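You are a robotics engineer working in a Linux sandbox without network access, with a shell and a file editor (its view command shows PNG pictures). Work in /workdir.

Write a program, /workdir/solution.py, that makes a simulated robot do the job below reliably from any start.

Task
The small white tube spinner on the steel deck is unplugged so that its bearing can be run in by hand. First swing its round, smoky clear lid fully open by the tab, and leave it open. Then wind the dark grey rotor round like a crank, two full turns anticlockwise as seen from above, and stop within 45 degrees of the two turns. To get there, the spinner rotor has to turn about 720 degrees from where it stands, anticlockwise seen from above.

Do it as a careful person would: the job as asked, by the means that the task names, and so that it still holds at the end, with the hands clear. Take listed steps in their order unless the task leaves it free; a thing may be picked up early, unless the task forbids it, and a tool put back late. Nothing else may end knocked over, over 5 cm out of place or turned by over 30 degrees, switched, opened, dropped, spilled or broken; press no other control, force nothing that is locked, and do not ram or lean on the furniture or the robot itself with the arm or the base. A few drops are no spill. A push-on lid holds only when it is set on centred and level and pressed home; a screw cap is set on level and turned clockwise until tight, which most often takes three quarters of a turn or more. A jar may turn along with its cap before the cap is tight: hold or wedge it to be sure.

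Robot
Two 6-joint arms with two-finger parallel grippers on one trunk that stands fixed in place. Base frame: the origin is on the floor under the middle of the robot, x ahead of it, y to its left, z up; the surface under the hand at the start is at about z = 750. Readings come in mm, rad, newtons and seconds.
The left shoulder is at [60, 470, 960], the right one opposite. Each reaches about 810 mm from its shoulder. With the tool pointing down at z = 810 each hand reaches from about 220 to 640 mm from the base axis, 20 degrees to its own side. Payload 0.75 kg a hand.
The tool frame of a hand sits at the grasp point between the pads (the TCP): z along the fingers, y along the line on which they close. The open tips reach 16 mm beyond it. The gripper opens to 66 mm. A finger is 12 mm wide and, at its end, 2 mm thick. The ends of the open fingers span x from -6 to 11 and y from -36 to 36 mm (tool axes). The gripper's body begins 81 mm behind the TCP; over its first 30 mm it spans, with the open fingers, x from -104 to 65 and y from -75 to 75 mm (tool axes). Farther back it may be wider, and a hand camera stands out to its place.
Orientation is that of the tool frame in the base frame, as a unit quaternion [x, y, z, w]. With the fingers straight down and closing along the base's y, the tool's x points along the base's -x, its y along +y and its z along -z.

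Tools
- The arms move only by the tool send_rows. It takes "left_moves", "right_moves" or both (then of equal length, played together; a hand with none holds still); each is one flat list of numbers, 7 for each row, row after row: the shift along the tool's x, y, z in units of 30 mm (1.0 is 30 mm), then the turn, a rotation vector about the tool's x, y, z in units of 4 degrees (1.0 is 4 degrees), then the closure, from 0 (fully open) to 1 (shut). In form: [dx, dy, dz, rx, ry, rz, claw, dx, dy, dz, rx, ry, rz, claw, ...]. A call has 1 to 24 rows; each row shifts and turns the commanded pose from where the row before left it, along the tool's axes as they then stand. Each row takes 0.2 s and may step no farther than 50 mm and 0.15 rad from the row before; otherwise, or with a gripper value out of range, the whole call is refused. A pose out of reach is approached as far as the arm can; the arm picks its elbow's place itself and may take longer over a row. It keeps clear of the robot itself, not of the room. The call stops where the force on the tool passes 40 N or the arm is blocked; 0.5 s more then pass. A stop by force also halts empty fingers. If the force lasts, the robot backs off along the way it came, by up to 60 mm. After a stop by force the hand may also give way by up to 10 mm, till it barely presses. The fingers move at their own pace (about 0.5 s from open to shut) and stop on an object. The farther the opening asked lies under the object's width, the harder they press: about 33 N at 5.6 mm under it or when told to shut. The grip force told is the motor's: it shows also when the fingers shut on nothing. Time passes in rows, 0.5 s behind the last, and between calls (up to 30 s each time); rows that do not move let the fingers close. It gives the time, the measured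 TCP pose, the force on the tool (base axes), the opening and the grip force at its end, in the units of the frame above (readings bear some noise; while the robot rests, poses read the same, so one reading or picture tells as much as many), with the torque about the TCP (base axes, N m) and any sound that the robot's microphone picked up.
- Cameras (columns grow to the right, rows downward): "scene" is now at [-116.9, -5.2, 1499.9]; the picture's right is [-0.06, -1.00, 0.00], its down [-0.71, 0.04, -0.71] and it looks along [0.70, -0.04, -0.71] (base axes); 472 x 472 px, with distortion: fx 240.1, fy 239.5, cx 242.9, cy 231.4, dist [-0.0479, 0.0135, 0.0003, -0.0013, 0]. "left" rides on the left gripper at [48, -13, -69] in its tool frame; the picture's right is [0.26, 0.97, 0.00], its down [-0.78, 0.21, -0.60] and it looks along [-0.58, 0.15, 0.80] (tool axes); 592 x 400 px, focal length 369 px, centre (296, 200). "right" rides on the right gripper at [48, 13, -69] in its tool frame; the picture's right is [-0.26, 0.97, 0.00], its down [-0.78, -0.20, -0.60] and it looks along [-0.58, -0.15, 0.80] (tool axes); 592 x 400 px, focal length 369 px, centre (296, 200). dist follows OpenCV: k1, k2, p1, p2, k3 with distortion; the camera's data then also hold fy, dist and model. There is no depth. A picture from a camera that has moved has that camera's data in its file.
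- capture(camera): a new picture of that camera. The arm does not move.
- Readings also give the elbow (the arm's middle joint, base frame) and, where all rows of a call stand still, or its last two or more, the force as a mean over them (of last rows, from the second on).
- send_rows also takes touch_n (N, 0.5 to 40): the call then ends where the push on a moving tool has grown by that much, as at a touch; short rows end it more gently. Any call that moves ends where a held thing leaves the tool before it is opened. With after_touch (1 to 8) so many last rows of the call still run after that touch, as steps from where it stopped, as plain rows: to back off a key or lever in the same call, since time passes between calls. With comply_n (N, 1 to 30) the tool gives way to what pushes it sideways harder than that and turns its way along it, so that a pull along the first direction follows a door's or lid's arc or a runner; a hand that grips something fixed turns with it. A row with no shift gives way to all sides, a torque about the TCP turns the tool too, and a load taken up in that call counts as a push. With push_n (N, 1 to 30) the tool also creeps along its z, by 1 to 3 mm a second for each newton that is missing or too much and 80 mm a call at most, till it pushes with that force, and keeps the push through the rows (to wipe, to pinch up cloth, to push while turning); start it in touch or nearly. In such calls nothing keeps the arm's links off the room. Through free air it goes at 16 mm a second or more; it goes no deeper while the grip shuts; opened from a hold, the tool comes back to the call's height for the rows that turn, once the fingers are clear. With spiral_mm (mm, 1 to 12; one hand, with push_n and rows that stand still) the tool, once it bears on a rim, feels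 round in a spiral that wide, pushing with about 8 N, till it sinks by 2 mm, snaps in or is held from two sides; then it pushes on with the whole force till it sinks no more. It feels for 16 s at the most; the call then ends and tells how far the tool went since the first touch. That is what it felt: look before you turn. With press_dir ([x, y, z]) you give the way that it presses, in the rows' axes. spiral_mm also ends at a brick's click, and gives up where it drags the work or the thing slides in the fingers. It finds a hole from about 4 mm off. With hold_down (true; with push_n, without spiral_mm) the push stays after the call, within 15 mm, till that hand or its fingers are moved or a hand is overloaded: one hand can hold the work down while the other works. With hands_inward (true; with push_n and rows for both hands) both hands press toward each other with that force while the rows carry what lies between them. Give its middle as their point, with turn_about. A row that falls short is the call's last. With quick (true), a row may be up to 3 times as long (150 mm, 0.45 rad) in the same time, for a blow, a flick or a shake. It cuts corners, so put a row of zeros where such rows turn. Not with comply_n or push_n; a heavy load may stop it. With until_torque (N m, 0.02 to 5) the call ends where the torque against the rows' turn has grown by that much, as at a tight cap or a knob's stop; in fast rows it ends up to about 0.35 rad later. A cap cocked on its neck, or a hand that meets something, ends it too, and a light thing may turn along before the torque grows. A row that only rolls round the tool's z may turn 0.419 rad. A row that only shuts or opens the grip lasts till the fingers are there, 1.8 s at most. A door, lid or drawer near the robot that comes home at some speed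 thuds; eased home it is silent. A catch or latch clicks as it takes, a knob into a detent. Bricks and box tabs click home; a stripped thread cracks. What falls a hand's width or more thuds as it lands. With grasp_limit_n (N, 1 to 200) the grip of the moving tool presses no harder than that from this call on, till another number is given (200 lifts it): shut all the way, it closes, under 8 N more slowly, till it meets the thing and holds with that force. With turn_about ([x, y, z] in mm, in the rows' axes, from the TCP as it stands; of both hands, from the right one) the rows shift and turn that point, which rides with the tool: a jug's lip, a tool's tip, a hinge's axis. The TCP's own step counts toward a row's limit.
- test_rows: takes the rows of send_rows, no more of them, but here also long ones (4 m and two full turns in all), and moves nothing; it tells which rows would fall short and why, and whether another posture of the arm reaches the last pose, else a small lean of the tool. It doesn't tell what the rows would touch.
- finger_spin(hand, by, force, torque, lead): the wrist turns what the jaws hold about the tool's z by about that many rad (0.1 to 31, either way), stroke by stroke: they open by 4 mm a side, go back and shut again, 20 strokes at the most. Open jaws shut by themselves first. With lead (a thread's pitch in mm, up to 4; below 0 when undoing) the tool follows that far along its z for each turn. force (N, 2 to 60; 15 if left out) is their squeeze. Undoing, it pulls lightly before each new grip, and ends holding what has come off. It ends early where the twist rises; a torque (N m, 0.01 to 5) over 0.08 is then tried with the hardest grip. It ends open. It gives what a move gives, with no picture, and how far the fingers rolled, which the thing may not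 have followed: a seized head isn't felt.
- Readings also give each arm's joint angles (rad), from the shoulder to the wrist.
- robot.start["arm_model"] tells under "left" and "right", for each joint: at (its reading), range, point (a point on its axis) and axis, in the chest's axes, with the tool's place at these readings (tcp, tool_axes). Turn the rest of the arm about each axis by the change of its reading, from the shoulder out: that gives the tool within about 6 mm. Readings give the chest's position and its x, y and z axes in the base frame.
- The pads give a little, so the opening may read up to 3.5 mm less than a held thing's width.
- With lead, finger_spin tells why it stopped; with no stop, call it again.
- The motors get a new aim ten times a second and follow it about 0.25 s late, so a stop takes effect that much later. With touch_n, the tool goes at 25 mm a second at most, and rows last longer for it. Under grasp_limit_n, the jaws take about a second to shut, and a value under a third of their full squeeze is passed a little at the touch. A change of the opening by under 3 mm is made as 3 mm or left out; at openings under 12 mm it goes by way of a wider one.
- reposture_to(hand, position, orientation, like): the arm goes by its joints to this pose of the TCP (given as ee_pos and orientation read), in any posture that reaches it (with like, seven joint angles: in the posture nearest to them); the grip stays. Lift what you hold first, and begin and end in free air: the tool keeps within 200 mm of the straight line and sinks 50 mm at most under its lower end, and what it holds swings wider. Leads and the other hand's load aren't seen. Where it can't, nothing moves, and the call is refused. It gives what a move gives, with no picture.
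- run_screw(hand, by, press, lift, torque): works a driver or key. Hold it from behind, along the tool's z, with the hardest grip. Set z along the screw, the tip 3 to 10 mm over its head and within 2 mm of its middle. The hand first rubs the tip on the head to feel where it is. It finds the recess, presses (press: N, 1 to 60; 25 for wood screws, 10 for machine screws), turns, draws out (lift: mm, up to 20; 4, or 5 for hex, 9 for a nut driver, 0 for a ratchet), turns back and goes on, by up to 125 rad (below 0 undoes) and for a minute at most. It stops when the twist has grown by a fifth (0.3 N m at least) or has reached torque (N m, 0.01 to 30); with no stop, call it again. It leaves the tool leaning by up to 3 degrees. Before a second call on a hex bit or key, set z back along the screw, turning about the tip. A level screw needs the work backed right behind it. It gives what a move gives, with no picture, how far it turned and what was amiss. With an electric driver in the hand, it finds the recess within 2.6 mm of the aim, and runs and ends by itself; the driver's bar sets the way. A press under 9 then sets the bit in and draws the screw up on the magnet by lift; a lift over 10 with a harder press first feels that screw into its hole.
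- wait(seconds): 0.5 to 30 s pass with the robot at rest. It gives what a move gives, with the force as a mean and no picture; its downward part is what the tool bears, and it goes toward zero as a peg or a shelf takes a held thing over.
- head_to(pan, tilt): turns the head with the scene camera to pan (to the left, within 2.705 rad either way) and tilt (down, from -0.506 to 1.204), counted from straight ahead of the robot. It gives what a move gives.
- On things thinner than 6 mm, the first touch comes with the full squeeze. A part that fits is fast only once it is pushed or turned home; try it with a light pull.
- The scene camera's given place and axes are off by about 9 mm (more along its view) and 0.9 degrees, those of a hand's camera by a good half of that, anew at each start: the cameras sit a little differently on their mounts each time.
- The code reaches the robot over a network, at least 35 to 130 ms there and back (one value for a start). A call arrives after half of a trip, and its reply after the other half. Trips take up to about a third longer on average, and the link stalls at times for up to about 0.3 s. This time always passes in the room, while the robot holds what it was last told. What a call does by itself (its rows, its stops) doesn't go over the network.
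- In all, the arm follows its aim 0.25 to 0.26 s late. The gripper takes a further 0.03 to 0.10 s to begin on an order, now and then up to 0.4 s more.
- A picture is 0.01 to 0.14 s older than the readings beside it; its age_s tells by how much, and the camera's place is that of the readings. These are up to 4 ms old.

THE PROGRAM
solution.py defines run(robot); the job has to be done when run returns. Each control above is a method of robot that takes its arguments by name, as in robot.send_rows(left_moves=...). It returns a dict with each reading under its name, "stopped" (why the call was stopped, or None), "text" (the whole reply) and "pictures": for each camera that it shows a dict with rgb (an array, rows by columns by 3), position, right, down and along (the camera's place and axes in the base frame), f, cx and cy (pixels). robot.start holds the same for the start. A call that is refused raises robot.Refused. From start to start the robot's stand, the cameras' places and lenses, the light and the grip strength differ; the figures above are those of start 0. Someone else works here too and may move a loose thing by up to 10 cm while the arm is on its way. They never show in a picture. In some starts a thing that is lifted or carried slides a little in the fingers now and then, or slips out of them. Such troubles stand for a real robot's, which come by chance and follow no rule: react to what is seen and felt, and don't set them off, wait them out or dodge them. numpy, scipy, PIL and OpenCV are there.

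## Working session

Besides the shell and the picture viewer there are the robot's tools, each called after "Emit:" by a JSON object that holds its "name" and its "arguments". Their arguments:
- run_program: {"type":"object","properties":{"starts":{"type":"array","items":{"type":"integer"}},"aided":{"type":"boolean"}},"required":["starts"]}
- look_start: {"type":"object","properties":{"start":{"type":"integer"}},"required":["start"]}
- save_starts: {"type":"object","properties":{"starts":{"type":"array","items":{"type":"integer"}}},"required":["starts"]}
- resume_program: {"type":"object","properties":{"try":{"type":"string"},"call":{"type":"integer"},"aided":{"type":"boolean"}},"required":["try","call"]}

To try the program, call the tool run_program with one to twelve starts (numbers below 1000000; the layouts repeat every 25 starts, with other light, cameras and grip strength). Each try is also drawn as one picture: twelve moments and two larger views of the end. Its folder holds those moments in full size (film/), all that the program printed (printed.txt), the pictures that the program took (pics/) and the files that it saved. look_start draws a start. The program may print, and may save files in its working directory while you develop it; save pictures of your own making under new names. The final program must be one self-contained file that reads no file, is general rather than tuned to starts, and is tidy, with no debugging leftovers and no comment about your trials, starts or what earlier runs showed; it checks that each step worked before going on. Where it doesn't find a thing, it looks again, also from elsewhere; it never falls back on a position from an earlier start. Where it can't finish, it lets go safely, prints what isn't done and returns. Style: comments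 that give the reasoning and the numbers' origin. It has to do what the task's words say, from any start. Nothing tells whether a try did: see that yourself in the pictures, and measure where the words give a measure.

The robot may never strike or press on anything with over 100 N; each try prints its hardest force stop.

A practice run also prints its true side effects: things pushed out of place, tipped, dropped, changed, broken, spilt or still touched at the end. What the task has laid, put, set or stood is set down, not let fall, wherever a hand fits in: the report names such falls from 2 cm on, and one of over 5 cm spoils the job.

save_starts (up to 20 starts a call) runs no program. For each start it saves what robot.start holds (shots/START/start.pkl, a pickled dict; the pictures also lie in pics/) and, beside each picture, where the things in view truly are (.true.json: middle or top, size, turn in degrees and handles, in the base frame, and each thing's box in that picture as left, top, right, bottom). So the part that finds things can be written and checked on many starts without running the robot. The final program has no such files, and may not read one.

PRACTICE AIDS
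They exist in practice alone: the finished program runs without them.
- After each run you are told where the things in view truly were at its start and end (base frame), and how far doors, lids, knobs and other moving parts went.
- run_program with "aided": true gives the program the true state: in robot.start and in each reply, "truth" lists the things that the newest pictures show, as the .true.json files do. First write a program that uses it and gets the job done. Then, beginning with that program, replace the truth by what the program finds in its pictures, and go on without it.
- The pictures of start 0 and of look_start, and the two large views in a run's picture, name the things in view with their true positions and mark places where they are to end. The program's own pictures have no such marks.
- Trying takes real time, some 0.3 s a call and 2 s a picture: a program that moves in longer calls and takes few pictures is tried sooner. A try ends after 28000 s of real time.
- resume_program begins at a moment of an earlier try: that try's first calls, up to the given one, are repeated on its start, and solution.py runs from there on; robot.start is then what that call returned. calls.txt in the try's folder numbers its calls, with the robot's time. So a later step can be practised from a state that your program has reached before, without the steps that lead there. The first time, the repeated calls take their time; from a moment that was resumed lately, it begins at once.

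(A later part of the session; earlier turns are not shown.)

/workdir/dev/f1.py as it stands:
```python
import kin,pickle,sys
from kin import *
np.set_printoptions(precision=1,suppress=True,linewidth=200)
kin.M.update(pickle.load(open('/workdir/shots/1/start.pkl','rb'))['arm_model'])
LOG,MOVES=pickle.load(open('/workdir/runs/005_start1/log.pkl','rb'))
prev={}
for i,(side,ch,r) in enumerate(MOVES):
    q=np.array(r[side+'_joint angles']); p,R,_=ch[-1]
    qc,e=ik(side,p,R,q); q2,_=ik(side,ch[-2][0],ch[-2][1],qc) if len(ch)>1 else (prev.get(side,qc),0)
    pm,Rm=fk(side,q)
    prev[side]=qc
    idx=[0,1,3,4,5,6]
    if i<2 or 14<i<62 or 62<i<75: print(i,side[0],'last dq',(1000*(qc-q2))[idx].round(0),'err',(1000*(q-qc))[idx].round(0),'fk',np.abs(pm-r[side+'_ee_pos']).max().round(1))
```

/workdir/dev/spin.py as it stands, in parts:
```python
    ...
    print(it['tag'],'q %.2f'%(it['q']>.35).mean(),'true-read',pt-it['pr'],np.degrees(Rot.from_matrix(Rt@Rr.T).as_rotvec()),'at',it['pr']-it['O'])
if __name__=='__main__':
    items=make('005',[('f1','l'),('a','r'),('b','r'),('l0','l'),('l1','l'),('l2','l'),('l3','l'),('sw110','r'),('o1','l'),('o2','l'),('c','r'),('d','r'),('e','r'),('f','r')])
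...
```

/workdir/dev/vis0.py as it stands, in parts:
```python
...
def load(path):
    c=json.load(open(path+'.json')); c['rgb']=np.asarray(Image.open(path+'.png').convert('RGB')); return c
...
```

```bash
cd /workdir && ls runs/005_start1/pics runs/005_start1/film && cat shots/1/pics/000_scene.true.json | head -150 && python3 -c "
import pickle;print(pickle.load(open('dev/SD.pkl','rb')))"
```

```text
runs/005_start1/film:
00_0s.png
01_11s.png
02_22s.png
03_39s.png
04_50s.png
05_62s.png
06_75s.png
07_86s.png
08_99s.png
09_119s.png
10_136s.png
11_136s.png

runs/005_start1/pics:
000_left.json
000_left.png
000_right.json
000_right.png
000_scene.json
000_scene.png
004_scene.json
004_scene.png
066_left.json
066_left.png
068_left.json
068_left.png
075_right.json
075_right.png
081_right.json
081_right.png
083_left.json
083_left.png
086_left.json
086_left.png
088_left.json
088_left.png
091_left.json
091_left.png
096_right.json
096_right.png
100_right.json
100_right.png
105_right.json
105_right.png
110_right.json
110_right.png
116_left.json
116_left.png
118_left.json
118_left.png
120_left.json
120_left.png
124_right.json
124_right.png
126_right.json
126_right.png
128_right.json
128_right.png
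130_right.json
130_right.png
131_left.json
131_left.png
134_right.json
134_right.png
135_scene.json
135_scene.png
{"time_s": 0.0, "things": [{"name": "spinner lid", "centre": [450.0, 97.0, 861.0], "handles": [[450.0, 26.0, 872.0]], "moves": "turns", "axis": [-1.0, 0.0, 0.0], "pivot": [450.0, 168.0, 816.0], "now": -0.0, "shut_open": [0.0, 105.0], "box": [195, 182, 236, 220]}, {"name": "spinner rotor", "centre": [450.0, 100.0, 825.0], "moves": "turns", "axis": [0.0, 0.0, 1.0], "pivot": [450.0, 100.0, 812.0], "now": 0.0, "shut_open": [0.0, 360.0], "box": [202, 190, 228, 216]}, {"name": "spin button", "centre": [490.0, 2.0, 819.0], "handles": [[490.0, 2.0, 822.0]], "moves": "slides", "axis": [0.0, 0.0, -1.0], "now": -0.0, "shut_open": [0.0, 3.0]}, {"name": "tube spinner", "centre": [450.0, 75.0, 781.0], "size": [200.0, 150.0, 62.0], "yaw": -90.0, "tilt": 0, "foot_top_z": [750.0, 812.0], "box": [194, 194, 249, 231]}, {"name": "tube cap", "centre": [566.0, -62.0, 797.0], "size": [14.0, 14.0, 10.0], "yaw": -112.0, "tilt": 0, "foot_top_z": [792.0, 802.0]}, {"name": "tube spinner cord", "centre": [400.0, 260.0, 764.0], "corners": [[519.0, 202.0, 756.0], [339.0, 350.0, 756.0], [309.0, 308.0, 756.0], [500.0, 177.0, 768.0]], "top_z": 776.0, "box": [147, 202, 196, 248]}, {"name": "tube spinner plug", "centre": [390.0, 350.0, 769.0], "size": [36.0, 40.0, 43.0], "yaw": -84.0, "tilt": 29, "foot_top_z": [741.0, 798.0], "box": [143, 221, 154, 237]}, {"name": "tube cap", "centre": [570.0, -151.0, 797.0], "size": [14.0, 14.0, 10.0], "yaw": -75.0, "tilt": 0, "foot_top_z": [792.0, 802.0]}, {"name": "sample tube", "centre": [566.0, -62.0, 775.0], "size": [12.0, 12.0, 44.0], "yaw": -112.0, "tilt": 0, "foot_top_z": [753.0, 797.0]}, {"name": "tube cap", "centre": [603.0, -78.0, 797.0], "size": [14.0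, 14.0, 10.0], "yaw": -90.0, "tilt": 0, "foot_top_z": [792.0, 802.0]}, {"name": "sample tube", "centre": [570.0, -151.0, 775.0], "size": [12.0, 12.0, 44.0], "yaw": -75.0, "tilt": 0, "foot_top_z": [753.0, 797.0]}, {"name": "tube cap", "centre": [620.0, -59.0, 797.0], "size": [14.0, 14.0, 10.0], "yaw": -88.0, "tilt": 0, "foot_top_z": [792.0, 802.0]}, {"name": "sample tube", "centre": [603.0, -78.0, 775.0], "size": [12.0, 12.0, 44.0], "yaw": -90.0, "tilt": 0, "foot_top_z": [753.0, 797.0]}, {"name": "tube cap", "centre": [621.0, -95.0, 797.0], "size": [14.0, 14.0, 10.0], "yaw": -101.0, "tilt": 0, "foot_top_z": [792.0, 802.0]}, {"name": "tube cap", "centre": [557.0, -253.0, 797.0], "size": [14.0, 14.0, 10.0], "yaw": -120.0, "tilt": 0, "foot_top_z": [792.0, 802.0]}, {"name": "tube cap", "centre": [622.0, -113.0, 797.0], "size": [14.0, 14.0, 10.0], "yaw": -64.0, "tilt": 0, "foot_top_z": [792.0, 802.0]}]}{'lx0': np.float64(-52.8838938870312), 'lx1': np.float64(8.694139711803501), 'ly0': np.float64(-106.80814366051035), 'ly1': np.float64(-88.96453674157787), 'br': np.float64(9.033212541023376), 'bz0': np.float64(3.131111709421772), 'bz1': 10, 'dr': np.float64(46.73454794412597), 'dz0': np.float64(2.932223137354124), 'dz1': np.float64(7.607993157537083), 'rp': np.float64(32.949237172419544), 'pr': np.float64(10.12855421418171), 'hp': np.float64(42.13207088525353), 'hr': np.float64(7.203484637032962), 'hubr': np.float64(8.979879085184821), 'hh': np.float64(31.749954751795027), 'R': np.float64(63.03488207769801), 'z0': np.float64(0.3080319581170636), 'z1': np.float64(66.85611755403956), 'R2': np.float64(58.96646272509462), 'z2': np.float64(71.25570167014826), 'R3': np.float64(31.5285634943893), 'z3': np.float64(76.40743029738047), 'z4': np.float64(76.81553891527776), 'tw': np.float64(15.456808229344457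), 'ty0': np.float64(-81.37155468619082), 'ty1': np.float64(-62.87985552703886), 'tz0': np.float64(56.56966412494101), 'tz1': np.float64(62.77213017830713), 'bx': 75, 'by0': -125, 'by1': 75, 'rr': 10, 'hw': np.float64(24.668661366481082), 'hy0': np.float64(65.42246777446185), 'hy1': np.float64(73.20637557042095), 'hz': np.float64(8.232855086628163)}
```

View /workdir/runs/005_start1/film.png

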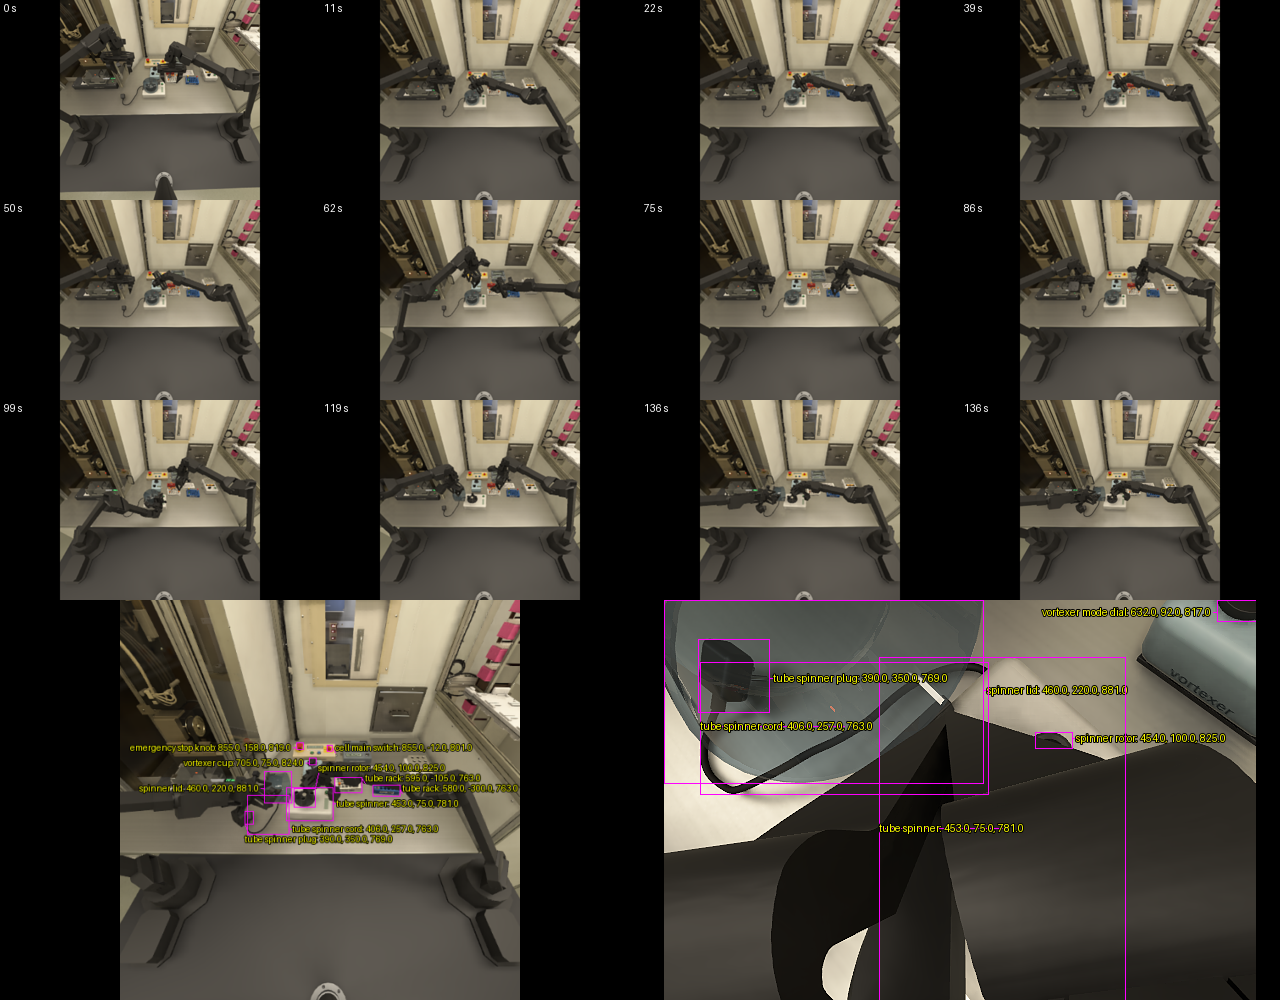

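View /workdir/z.png

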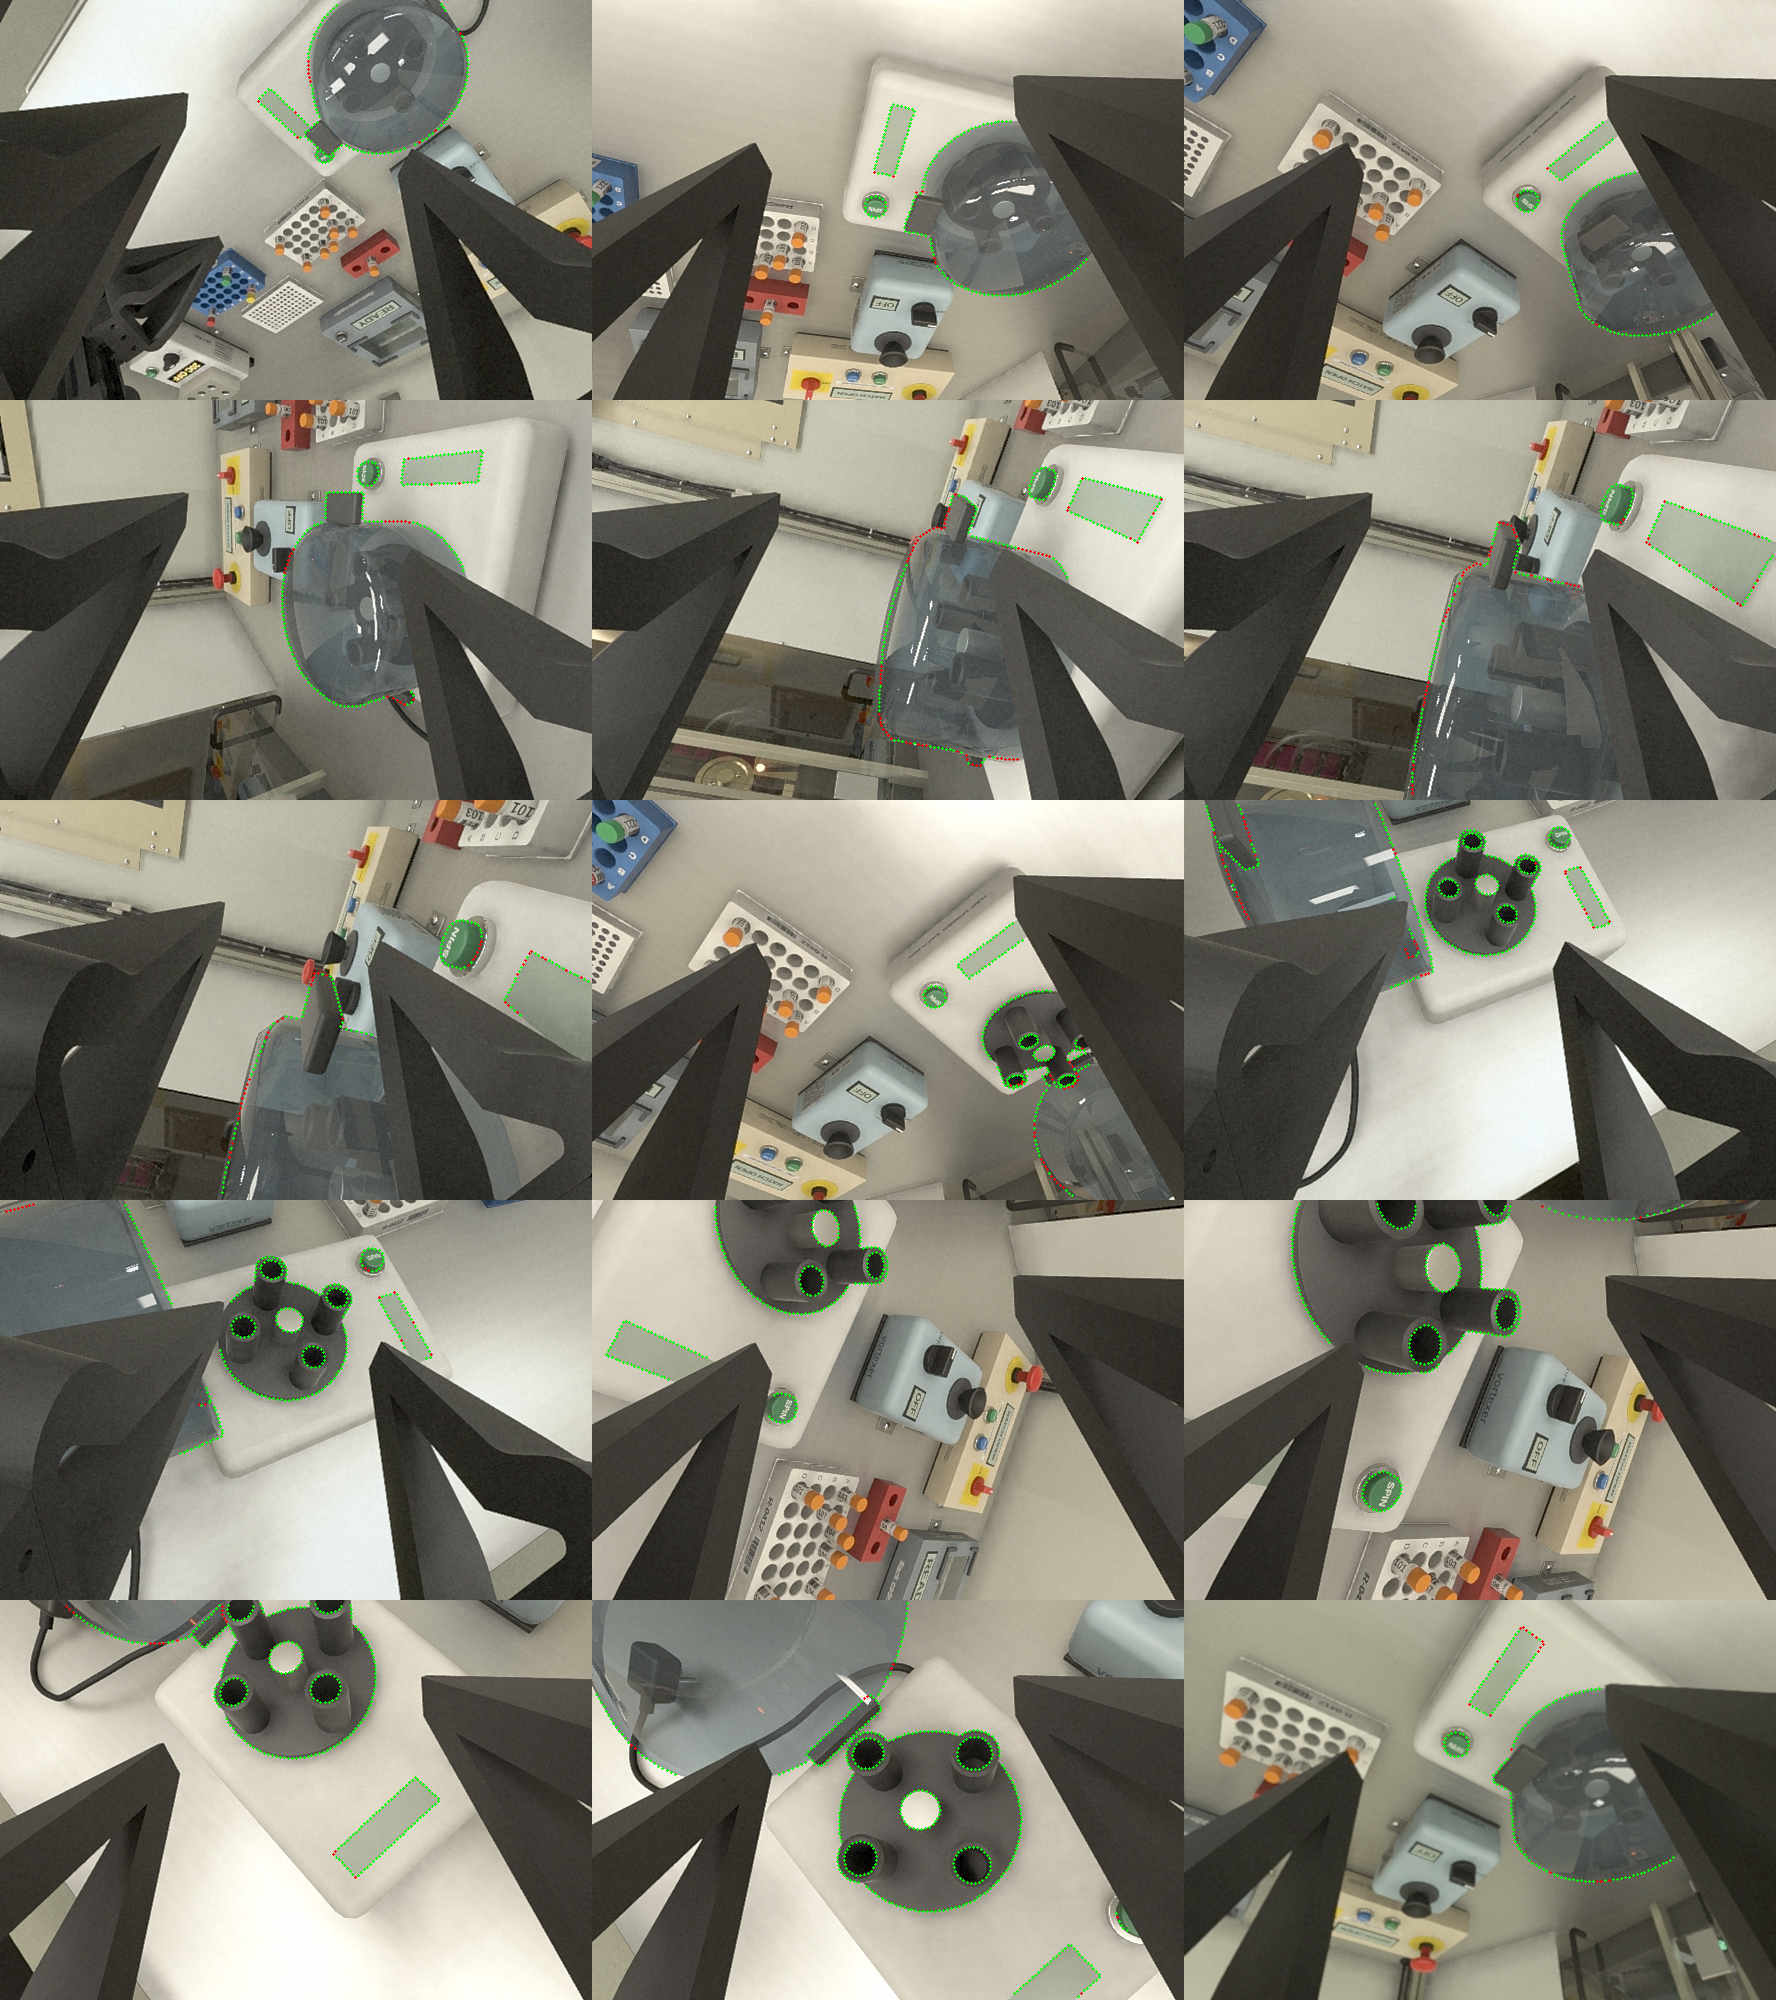

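```bash
cd /workdir/dev && cat > geo.py <<'EOF'
import numpy as np, cv2, itertools
from scipy.spatial.transform import Rotation as Rot
def rot(axis, deg):
    a=np.array(axis,float); return Rot.from_rotvec(a/np.linalg.norm(a)*np.radians(deg)).as_matrix()
DOWN=np.diag([-1.,1,-1])
def aim(az, lean, roll=0): return rot([0,0,1],az)@rot([0,1,0],-lean)@DOWN@rot([0,0,1],roll)
A=np.array([(x,y,16) for x in(-1.5,8.3) for y in(-2,2)]); B=np.array([(x,y,-24) for x in(-15.4,16.6) for y in(-18.3,18.3)])
B=A+(B-A)*2
def shadow(R,tip,z):
    V=(np.r_[A,B]-[3.4,0,16])@R.T+tip; pts=[v for v in V if v[2]<=z]
    for a,b in itertools.combinations(V,2):
        if (a[2]-z)*(b[2]-z)<0: pts.append(a+(b-a)*(z-a[2])/(b[2]-a[2]))
    if len(pts)<3: return None
    return cv2.convexHull(np.float32(pts)[:,:2].copy())[:,0].astype(float)
def dist(H,P):
    a=H;d=np.roll(H,-1,0)-H; w=P[...,None,:]-a
    t=np.clip((w*d).sum(-1)/((d*d).sum(-1)+1e-9),0,1); D=np.linalg.norm(w-t[...,None]*d,axis=-1).min(-1)
    cr=d[:,0]*w[...,1]-d[:,1]*w[...,0]; ins=(cr>=0).all(-1)|(cr<=0).all(-1)
    return np.where(ins,0,D)
phi=np.radians(np.arange(0,360,3)); ring=33*np.c_[np.cos(phi),np.sin(phi)]
def ok_map(R,z,G):
    H=shadow(R,np.array([0,0,z]),42)
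    if H is None or shadow(R,np.array([0,0,z]),39) is None: return np.zeros(len(G),bool),np.zeros(len(G),bool)
    D=dist(H,ring[None]-G[:,None]).reshape(len(G),4,30).min(1)
    free=(D>10.1).any(1)
    H2=shadow(R,np.array([0,0,z]),31.7)
    if H2 is not None: free&=dist(H2,-G)>9
    caged=dist(shadow(R,np.array([0,0,z]),39),-G)<41
    return free&caged,free
if __name__=='__main__':
    from scipy.ndimage import distance_transform_edt as edt
    g=np.arange(-64,65,2.); G=np.stack(np.meshgrid(g,g,indexing='ij'),-1).reshape(-1,2); Z=np.arange(10,44,2.)
    th=np.degrees(np.arctan2(G[:,1],G[:,0])); r=np.hypot(*G.T)
    for lean in (0,25,35,45):
      for roll in (0,90,180):
        R=aim(0,lean,roll)
        ok=np.array([ok_map(R,z,G)[0] for z in Z]); ok[0]=0
        E=edt(ok.reshape(len(Z),len(g),len(g))).reshape(len(Z),-1)*2-1
        s=''
        for a in (0,45,90,135,180):
            m=(np.abs((th-a+180)%360-180)<5)&(r>18); e=E[:,m]; i,j=np.unravel_index(e.argmax(),e.shape)
            s+=f' | {a}: m{e.max():4.1f} r{r[m][j]:3.0f} z{Z[i]:3.0f}'
        print(lean,roll,s)
EOF
python3 geo.py
```

```text
0 0  | 0: m11.2 r 36 z 26 | 45: m10.7 r 41 z 22 | 90: m11.2 r 30 z 26 | 135: m10.5 r 40 z 28 | 180: m11.0 r 36 z 28
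0 90  | 0: m11.2 r 30 z 26 | 45: m10.5 r 40 z 28 | 90: m11.0 r 34 z 28 | 135: m10.5 r 40 z 28 | 180: m11.2 r 34 z 26
0 180  | 0: m11.0 r 28 z 28 | 45: m10.5 r 40 z 28 | 90: m11.2 r 30 z 26 | 135: m10.7 r 41 z 22 | 180: m11.2 r 36 z 26
25 0  | 0: m10.3 r 30 z 30 | 45: m 9.4 r 45 z 26 | 90: m 9.0 r 36 z 32 | 135: m11.3 r 35 z 26 | 180: m13.6 r 30 z 26
25 90  | 0: m 9.2 r 32 z 28 | 45: m 8.2 r 48 z 26 | 90: m 7.9 r 40 z 30 | 135: m11.3 r 35 z 26 | 180: m13.0 r 30 z 24
25 180  | 0: m 9.8 r 32 z 30 | 45: m 8.8 r 41 z 32 | 90: m 7.2 r 38 z 32 | 135: m11.6 r 34 z 26 | 180: m13.6 r 30 z 26
35 0  | 0: m 9.0 r 30 z 32 | 45: m 8.4 r 45 z 30 | 90: m 7.0 r 38 z 34 | 135: m11.6 r 34 z 28 | 180: m15.0 r 30 z 26
35 90  | 0: m 9.0 r 30 z 32 | 45: m 6.5 r 67 z 18 | 90: m 7.0 r 40 z 34 | 135: m11.3 r 34 z 28 | 180: m15.0 r 28 z 26
35 180  | 0: m 9.0 r 32 z 32 | 45: m 7.2 r 54 z 26 | 90: m 5.0 r 40 z 32 | 135: m11.8 r 33 z 28 | 180: m15.0 r 30 z 26
45 0  | 0: m14.6 r 30 z 42 | 45: m 9.2 r 35 z 42 | 90: m 8.2 r 34 z 42 | 135: m13.7 r 24 z 42 | 180: m15.0 r 30 z 26
45 90  | 0: m 7.5 r 36 z 32 | 45: m 5.0 r 65 z 26 | 90: m 5.0 r 46 z 16 | 135: m11.0 r 33 z 28 | 180: m15.0 r 28 z 26
45 180  | 0: m13.3 r 30 z 42 | 45: m 7.2 r 37 z 42 | 90: m 6.5 r 36 z 42 | 135: m12.4 r 27 z 40 | 180: m15.0 r 30 z 26
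```

```bash
cd /workdir/dev && python3 f1.py; python3 -c "
import pickle
L,M=pickle.load(open('/workdir/runs/005_start1/log.pkl','rb'))
print(M[20][2]['text']); print(M[20][2].keys())
d=pickle.load(open('/workdir/shots/1/start.pkl','rb')); print(d['arm_model']); print(d.keys()); print({k:v for k,v in d['pictures']['scene'].items() if k!='rgb'})
"
```

```text
0 r last dq [ -63.  -56.   62.    1.   -8. -161.] err [ 0. 10.  0.  5. -3.  1.] fk 0.2
1 l last dq [-31. -16.  92.   0. -78. -31.] err [ 7. 21. -9. -1. 10.  5.] fk 0.2
15 r last dq [ 11.  16. -30. -15.  13.  20.] err [ -5.  -1.  -6.  14.   5. -12.] fk 0.4
16 r last dq [ 12.  -0.   1. -15.  -1.  20.] err [-3. -5.  0. 11.  4. -9.] fk 0.5
17 r last dq [ 10. -16.  31. -14. -14.  19.] err [ -5.  29. -16.  11.   9. -11.] fk 0.5
18 r last dq [  7. -25.  46. -12. -21.  15.] err [ -6.  36.  -9.  14.   4. -16.] fk 0.6
19 r last dq [  1. -26.  47.  -5. -21.   5.] err [ -6.  34.  -4.  15.   1. -16.] fk 1.1
20 r last dq [ -6. -21.  37.   8. -17. -11.] err [ 1. 33. -3. 12.  0. -8.] fk 0.7
21 r last dq [-11. -12.  20.  22.  -9. -28.] err [ 2. 35. -6. 10.  2. -8.] fk 0.5
22 r last dq [-14.   0.  -0.  28.   1. -35.] err [ 0. 30. -5. 10.  2. -8.] fk 0.7
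23 r last dq [-11.  12. -21.  19.  10. -25.] err [ 4.  5.  7.  5. -4.  1.] fk 0.7
24 r last dq [ -6.  21. -38.   4.  17.  -7.] err [ 2. -8.  5. 12. -1. -8.] fk 0.3
25 r last dq [  1.  26. -47.  -8.  21.   9.] err [  0. -12.  10.  16.   1. -16.] fk 0.6
26 r last dq [  7.  25. -46. -14.  20.  18.] err [ -5. -15.  20.  17.  -7. -16.] fk 0.1
27 r last dq [0. 0. 0. 0. 0. 0.] err [ -5. -12.  15.  17.  -5. -16.] fk 0.4
28 r last dq [ 0. -3. -7. -2. 11.  2.] err [ -5.  -9.  12.  14.  -4. -13.] fk 0.7
29 r last dq [ 0. -3. -8. -2. 11.  2.] err [ -3.  -6.   7.  12.  -3. -12.] fk 0.2
30 r last dq [ 0. -3. -8. -2. 11.  2.] err [ -3.  -3.   1.  13.   2. -10.] fk 0.8
31 r last dq [ 0. -3. -8. -2. 11.  2.] err [-1.  0.  4.  9.  2. -9.] fk 0.6
32 r last dq [ 0. -3. -9. -2. 11.  2.] err [-1.  3.  3. 10.  3. -9.] fk 0.4
33 r last dq [ 0. -2. -9. -2. 11.  2.] err [ -1.   5.   2.  12.   2. -11.] fk 0.8
34 r last dq [ 0. -2. -9. -2. 11.  2.] err [-1.  9.  2. 11.  1. -9.] fk 0.4
35 r last dq [  0.  -2. -10.  -2.  12.   2.] err [-1. 11.  3. 10.  2. -8.] fk 0.6
36 r last dq [ -0.   2.  10.   2. -12.  -2.] err [-1.  9. -7.  9. 10. -6.] fk 0.9
37 r last dq [ -0.   2.   9.   2. -11.  -2.] err [ -1.   7. -17.  11.  11.  -6.] fk 0.9
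38 r last dq [ -0.   2.   9.   2. -11.  -2.] err [ -1.   5. -17.   9.  12.  -5.] fk 0.7
39 r last dq [ -0.   3.   9.   2. -11.  -2.] err [ -1.   0. -13.  11.   9.  -7.] fk 1.1
40 r last dq [ -0.   3.   8.   2. -11.  -2.] err [ -3.  -1. -11.  11.   9.  -7.] fk 0.6
41 r last dq [ -0.   3.   8.   2. -11.  -2.] err [ -3.  -4.  -3.  14.   6. -10.] fk 0.4
42 r last dq [ -0.   3.   8.   2. -11.  -2.] err [ -3.  -7. -11.  12.   8.  -8.] fk 0.3
43 r last dq [ -0.   3.   7.   2. -11.  -2.] err [ -3. -10.  -9.  12.  11.  -9.] fk 0.2
44 r last dq [ -0.   4.   7.   2. -10.  -2.] err [ -3. -10.  -9.  11.   9.  -6.] fk 1.3
45 r last dq [ -0.   4.   7.   2. -10.  -2.] err [ -1.  -8. -13.   9.   8.  -4.] fk 0.3
46 r last dq [ -0.   4.   6.   2. -10.  -2.] err [ -1.  -9. -13.   2.   9.   1.] fk 0.7
47 r last dq [ -0.   4.   6.   2. -10.  -2.] err [ -1. -13.  -5.   2.   6.   4.] fk 0.8
48 r last dq [ -19.  -83.   98.  228.   19. -242.] err [  1.  27. -12.  -2.  -1.   2.] fk 0.3
49 l last dq [  12.  113. -201.   -0.   88.  -92.] err [  1. -17.  16.  -2.  -4.   5.] fk 0.3
50 r last dq [  0.  -0.  -0.  -0.  -0. 105.] err [ -2.  20.  -1.  30.   2. -37.] fk 0.5
51 r last dq [  -0.    0.   -0.   -0.    0. -104.] err [-2. 18.  1.  5.  3. -2.] fk 0.6
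52 r last dq [ 18.  -6.  -5. -57.  52. -52.] err [-3. 13. 11.  9. -6.  6.] fk 0.3
53 l last dq [-25. -51.  65.   0. -14.  79.] err [ 2. 21. -7. -1.  7. -7.] fk 0.3
54 r last dq [  27.  112. -169.    0.   56.   64.] err [ -0. -16.  14.   2.  -4.  -4.] fk 0.5
55 l last dq [   0.   -0.    0.   -0.   -0. -105.] err [-1. 14.  1.  4.  2.  4.] fk 0.2
56 l last dq [  -0.   -0.    0.    0.   -0. -104.] err [-1. 15. -1. -1.  3. 12.] fk 0.2
57 r last dq [ -51.  -12.   13.   -0.   -1. -156.] err [ 0. 31. -6.  5. -2.  3.] fk 0.4
58 l last dq [  -7.   19.   15. -115.  -45.   20.] err [-0. -8. -4.  1.  6.  4.] fk 0.5
59 l last dq [  4.  92. -55. -18. 110.  50.] err [ -7.  -6.   3.   3. -10.  -9.] fk 0.5
60 l last dq [-38.  43. -50. -32. -22.   3.] err [ -3. -10.   7.   3.  -0.  -7.] fk 0.7
61 l last dq [-0. -0.  0. -0. -0.  0.] err [-3. -3. -0.  2. -0. -4.] fk 0.5
63 l last dq [ 0. -0.  0. -0. -0.  0.] err [  6.  -5.   2.  12.   2. -13.] fk 0.3
64 l last dq [ -4. -23.  23.  -8.   7.  61.] err [  7.  28. -19.  -6.  -7. -16.] fk 0.4
65 l last dq [ -5. -23.  25.  -8.   9.  63.] err [  8.  23. -16.  -9.  -5.  -9.] fk 0.3
66 l last dq [ -7. -21.  26.  -8.  10.  65.] err [  7.  12.  -9. -10.  -9.  -5.] fk 0.3
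67 l last dq [ -8. -19.  27.  -7.  10.  67.] err [  9.  12. -14. -10.  -9. -10.] fk 0.1
68 l last dq [ -9. -17.  27.  -7.  11.  69.] err [ 12.  10. -16. -13.  -5.  -7.] fk 0.2
69 l last dq [-10. -13.  26.  -6.  12.  71.] err [ 15.   5. -17. -12.  -2. -17.] fk 0.5
70 l last dq [-11.  -9.  24.  -5.  12.  73.] err [ 15.  -5. -12. -15.   2.  -9.] fk 0.5
71 l last dq [-12.  -3.  22.  -4.  13.  76.] err [ 20.  -9. -20. -11.  12. -14.] fk 0.1
72 l last dq [-13.   3.  19.  -4.  13.  78.] err [ 12. -24. -20.  -8.   7. -18.] fk 0.3
73 l last dq [-13.   9.  15.  -3.  13.  79.] err [  2. -37. -12.  -0.  11.  -8.] fk 0.2
74 l last dq [-12.  15.  10.  -1.  12.  80.] err [-15. -47. -10.  10.   9.  -7.] fk 0.8
t: 28.9
left_ee_pos: [299.3, 239.0, 1066.0]
left_orientation: [0.0, 1.0, 0.006, -0.006]
left_wrist_force: [4.1, -4.5, 0.2]
left_torque: [0.08, 0.13, -0.03]
left_finger_gap: 65.9
left_grasp_force: 0.0
left_joint angles: [0.768, -0.079, 0.0, 1.642, 0.0, 1.593, 0.768]
left_elbow: [85.9, 445.0, 1263.9]
right_ee_pos: [411.5, 80.5, 922.5]
right_orientation: [0.272, 0.878, 0.377, 0.115]
right_wrist_force: [12.6, 21.6, -2.3]
right_torque: [-0.29, 0.14, 0.0]
right_finger_gap: 0.0
right_grasp_force: 24.0
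right_joint angles: [1.011, 0.642, 0.0, 1.285, -0.061, 0.408, 1.655]
right_elbow: [181.0, -277.0, 1165.1]
right joints allow a turn about the tool's z of: [1.396, -4.712]
chest position: [-0.1, 0.1, 960.1]
chest axes: [[1.0, 0.0, 0.0], [0.0, 1.0, 0.0], [0.0, 0.0, 1.0]]
head pan, tilt: [0.0, 0.867]
dict_keys(['stopped', 'text', 't', 'left_ee_pos', 'left_orientation', 'left_wrist_force', 'left_torque', 'left_finger_gap', 'left_grasp_force', 'left_joint angles', 'left_elbow', 'right_ee_pos', 'right_orientation', 'right_wrist_force', 'right_torque', 'right_finger_gap', 'right_grasp_force', 'right_joint angles', 'right_elbow', "right joints allow a turn about the tool's z of", 'chest position', 'chest axes', 'head pan, tilt', 'truth'])
{'left': {'at': [0.85591, -0.01745, 0.0, 1.335, -0.00017, 1.83329, 0.85469], 'range': [[-3.05433, 3.05433], [-1.81514, 1.22173], [0.0, 0.0], [0.03491, 3.10669], [-3.05433, 3.05433], [-1.8326, 2.19911], [-3.05433, 3.05433]], 'point': [[60.0, 470.0, -48.0], [60.0, 470.0, 0.0], [60.0, 470.0, 0.0], [95.6, 429.0, 301.0], [222.5, 282.8, 351.1], [286.0, 209.7, 376.2], [285.3, 210.4, 271.4]], 'axis': [[0.0, 0.0, -1.0], [0.7552, 0.6555, 0.0], [0.0, 0.0, 0.0], [0.7552, 0.6555, 0.0], [-0.6346, 0.7311, -0.2506], [0.7552, 0.6555, 0.0001], [0.006, -0.0071, 1.0]], 'slides': [False, False, False, False, False, False, False], 'tcp': [284.8, 211.1, 176.4], 'tool_axes': [[-1.0, 0.0005, 0.0052], [0.0006, 1.0, 0.0071], [-0.0052, 0.0071, -1.0]]}, 'right': {'at': [1.07879, 0.45902, 0.0, 0.90984, 0.00087, 1.78669, 1.07495], 'range': [[-3.05433, 3.05433], [-1.81514, 1.22173], [0.0, 0.0], [0.03491, 3.10669], [-3.05433, 3.05433], [-1.8326, 2.19911], [-3.05433, 3.05433]], 'point': [[60.0, -470.0, -48.1], [60.0, -470.0, 0.0], [60.0, -470.0, 0.0], [148.0, -305.8, 242.6], [240.6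, -133.1, 282.7], [286.9, -46.7, 302.7], [286.1, -48.0, 198.0]], 'axis': [[0.0, 0.0, 1.0], [-0.8814, 0.4724, 0.0], [0.0, 0.0, 0.0], [-0.8814, 0.4724, 0.0], [0.4628, 0.8635, 0.2005], [-0.8815, 0.4722, 0.0009], [-0.0074, -0.0119, -0.9999]], 'slides': [False, False, False, False, False, False, False], 'tcp': [285.5, -49.1, 103.0], 'tool_axes': [[-1.0, -0.0031, 0.0067], [-0.0032, 0.9999, -0.0119], [-0.0066, -0.0119, -0.9999]]}}
dict_keys(['stopped', 'text', 't', 'left_ee_pos', 'left_orientation', 'left_wrist_force', 'left_torque', 'left_finger_gap', 'left_grasp_force', 'left_joint angles', 'left_elbow', 'right_ee_pos', 'right_orientation', 'right_wrist_force', 'right_torque', 'right_finger_gap', 'right_grasp_force', 'right_joint angles', 'right_elbow', 'chest position', 'chest axes', 'head pan, tilt', 'pictures', 'arm_model'])
{'position': array([-1.2890e+02, -1.2000e+00,  1.4836e+03]), 'right': array([-0.016 , -0.9999,  0.    ]), 'down': array([-0.8297,  0.0133, -0.558 ]), 'along': array([ 0.5579, -0.0089, -0.8298]), 'f': 238.9, 'cx': 242.9, 'cy': 231.4, 'fy': 238.3, 'dist': array([-0.0479,  0.0135,  0.0003, -0.0013,  0.    ]), 'model': 'radial', 'age_s': 0.021}
```

```bash
cd /workdir/dev && cat > geo2.py <<'EOF'
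from geo import *
from scipy.ndimage import distance_transform_edt as edt, map_coordinates
g=np.arange(-70,71,1.5); G=np.stack(np.meshgrid(g,g,indexing='ij'),-1).reshape(-1,2); Z=np.arange(12,44,1.5)
Es={}
for lean in (12,18,24,30,36,42,48):
    R=aim(0,lean,90)
    ok=np.array([ok_map(R,z,G)[0] for z in Z]); ok[0]=0; ok[-1]=0
    Es[lean]=edt(ok.reshape(len(Z),len(g),len(g)))*1.5-.75
E=np.array(list(Es.values())); np.save('E.npy',E)
th=np.radians(np.arange(0,360,15))
for L0 in (24,35):
    res=[]
    for a in range(-4,13,2):
     for rho in range(30,46,1):
      for z0 in range(24,36):
       for tl in (0,2,4):
        x=a+rho*np.cos(th);y=rho*np.sin(th);z=z0+tl*np.cos(th); L=L0+x/3.5
        m=map_coordinates(E,[(L-12)/6,(z-12)/1.5,(x+70)/1.5,(y+70)/1.5],order=1,mode='nearest')
        res.append((m.min()+.1*m.mean(),a,rho,z0,tl,m))
    res.sort(key=lambda r:-r[0])
    for r in res[:4]+[r for r in res if r[4]==0][:3]: print(L0,r[1:5],r[5][::2].round(1),r[5].min().round(1))
EOF
time python3 geo2.py
```

```text
24 (4, 37, 31, 4) [ 4.7  5.1  6.7  7.3  8.6 10.4 11.  10.8 10.3  7.9  6.7  5. ] 4.7
24 (4, 38, 32, 2) [5.2 5.  6.7 7.4 8.7 9.5 9.8 9.5 8.7 7.6 6.7 4.9] 4.8
24 (4, 38, 30, 4) [ 5.2  4.9  6.8  6.7  8.7 10.6 10.2 10.9 10.6  8.2  7.4  4.8] 4.7
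24 (2, 39, 32, 2) [5.7 4.8 6.7 7.6 8.7 8.8 6.8 8.6 8.5 7.4 6.7 4.9] 4.8
24 (2, 39, 34, 0) [5.7 4.9 5.7 5.8 5.8 5.8 5.8 5.8 5.8 5.8 5.7 5. ] 4.9
24 (4, 38, 34, 0) [5.2 5.1 5.7 5.8 5.8 5.8 5.8 5.8 5.8 5.8 5.7 5. ] 4.8
24 (6, 36, 34, 0) [5.2 5.  5.7 5.7 5.8 5.8 5.8 5.8 5.8 5.8 5.7 4.9] 4.8
35 (6, 38, 33, 4) [ 2.6  2.6  4.2  3.7  7.4 10.2 10.1 10.2  8.7  5.   4.4  2.6] 2.3
35 (6, 38, 32, 4) [ 3.4  2.3  4.   2.9  6.8 11.2 10.2 11.1  9.6  4.2  4.4  2.4] 2.3
35 (4, 40, 33, 4) [2.6 2.6 4.6 5.1 8.4 8.7 6.2 8.3 8.  6.6 4.7 2.6] 2.3
35 (4, 40, 34, 2) [3.4 2.5 4.6 5.2 6.8 7.4 6.2 7.3 6.8 5.7 4.7 2.6] 2.4
35 (10, 40, 35, 0) [2.2 2.3 3.9 4.4 4.8 4.8 4.7 4.7 4.7 4.6 3.8 2.5] 1.7
35 (8, 42, 35, 0) [2.2 2.3 3.7 4.6 4.7 4.8 4.7 4.8 4.7 4.5 3.5 2.6] 1.7
35 (10, 41, 35, 0) [1.6 2.3 3.6 4.5 4.8 4.7 4.8 4.7 4.8 4.7 3.5 2.7] 1.6
real	1m26.181s
user	1m11.186s
sys	0m14.805s
```

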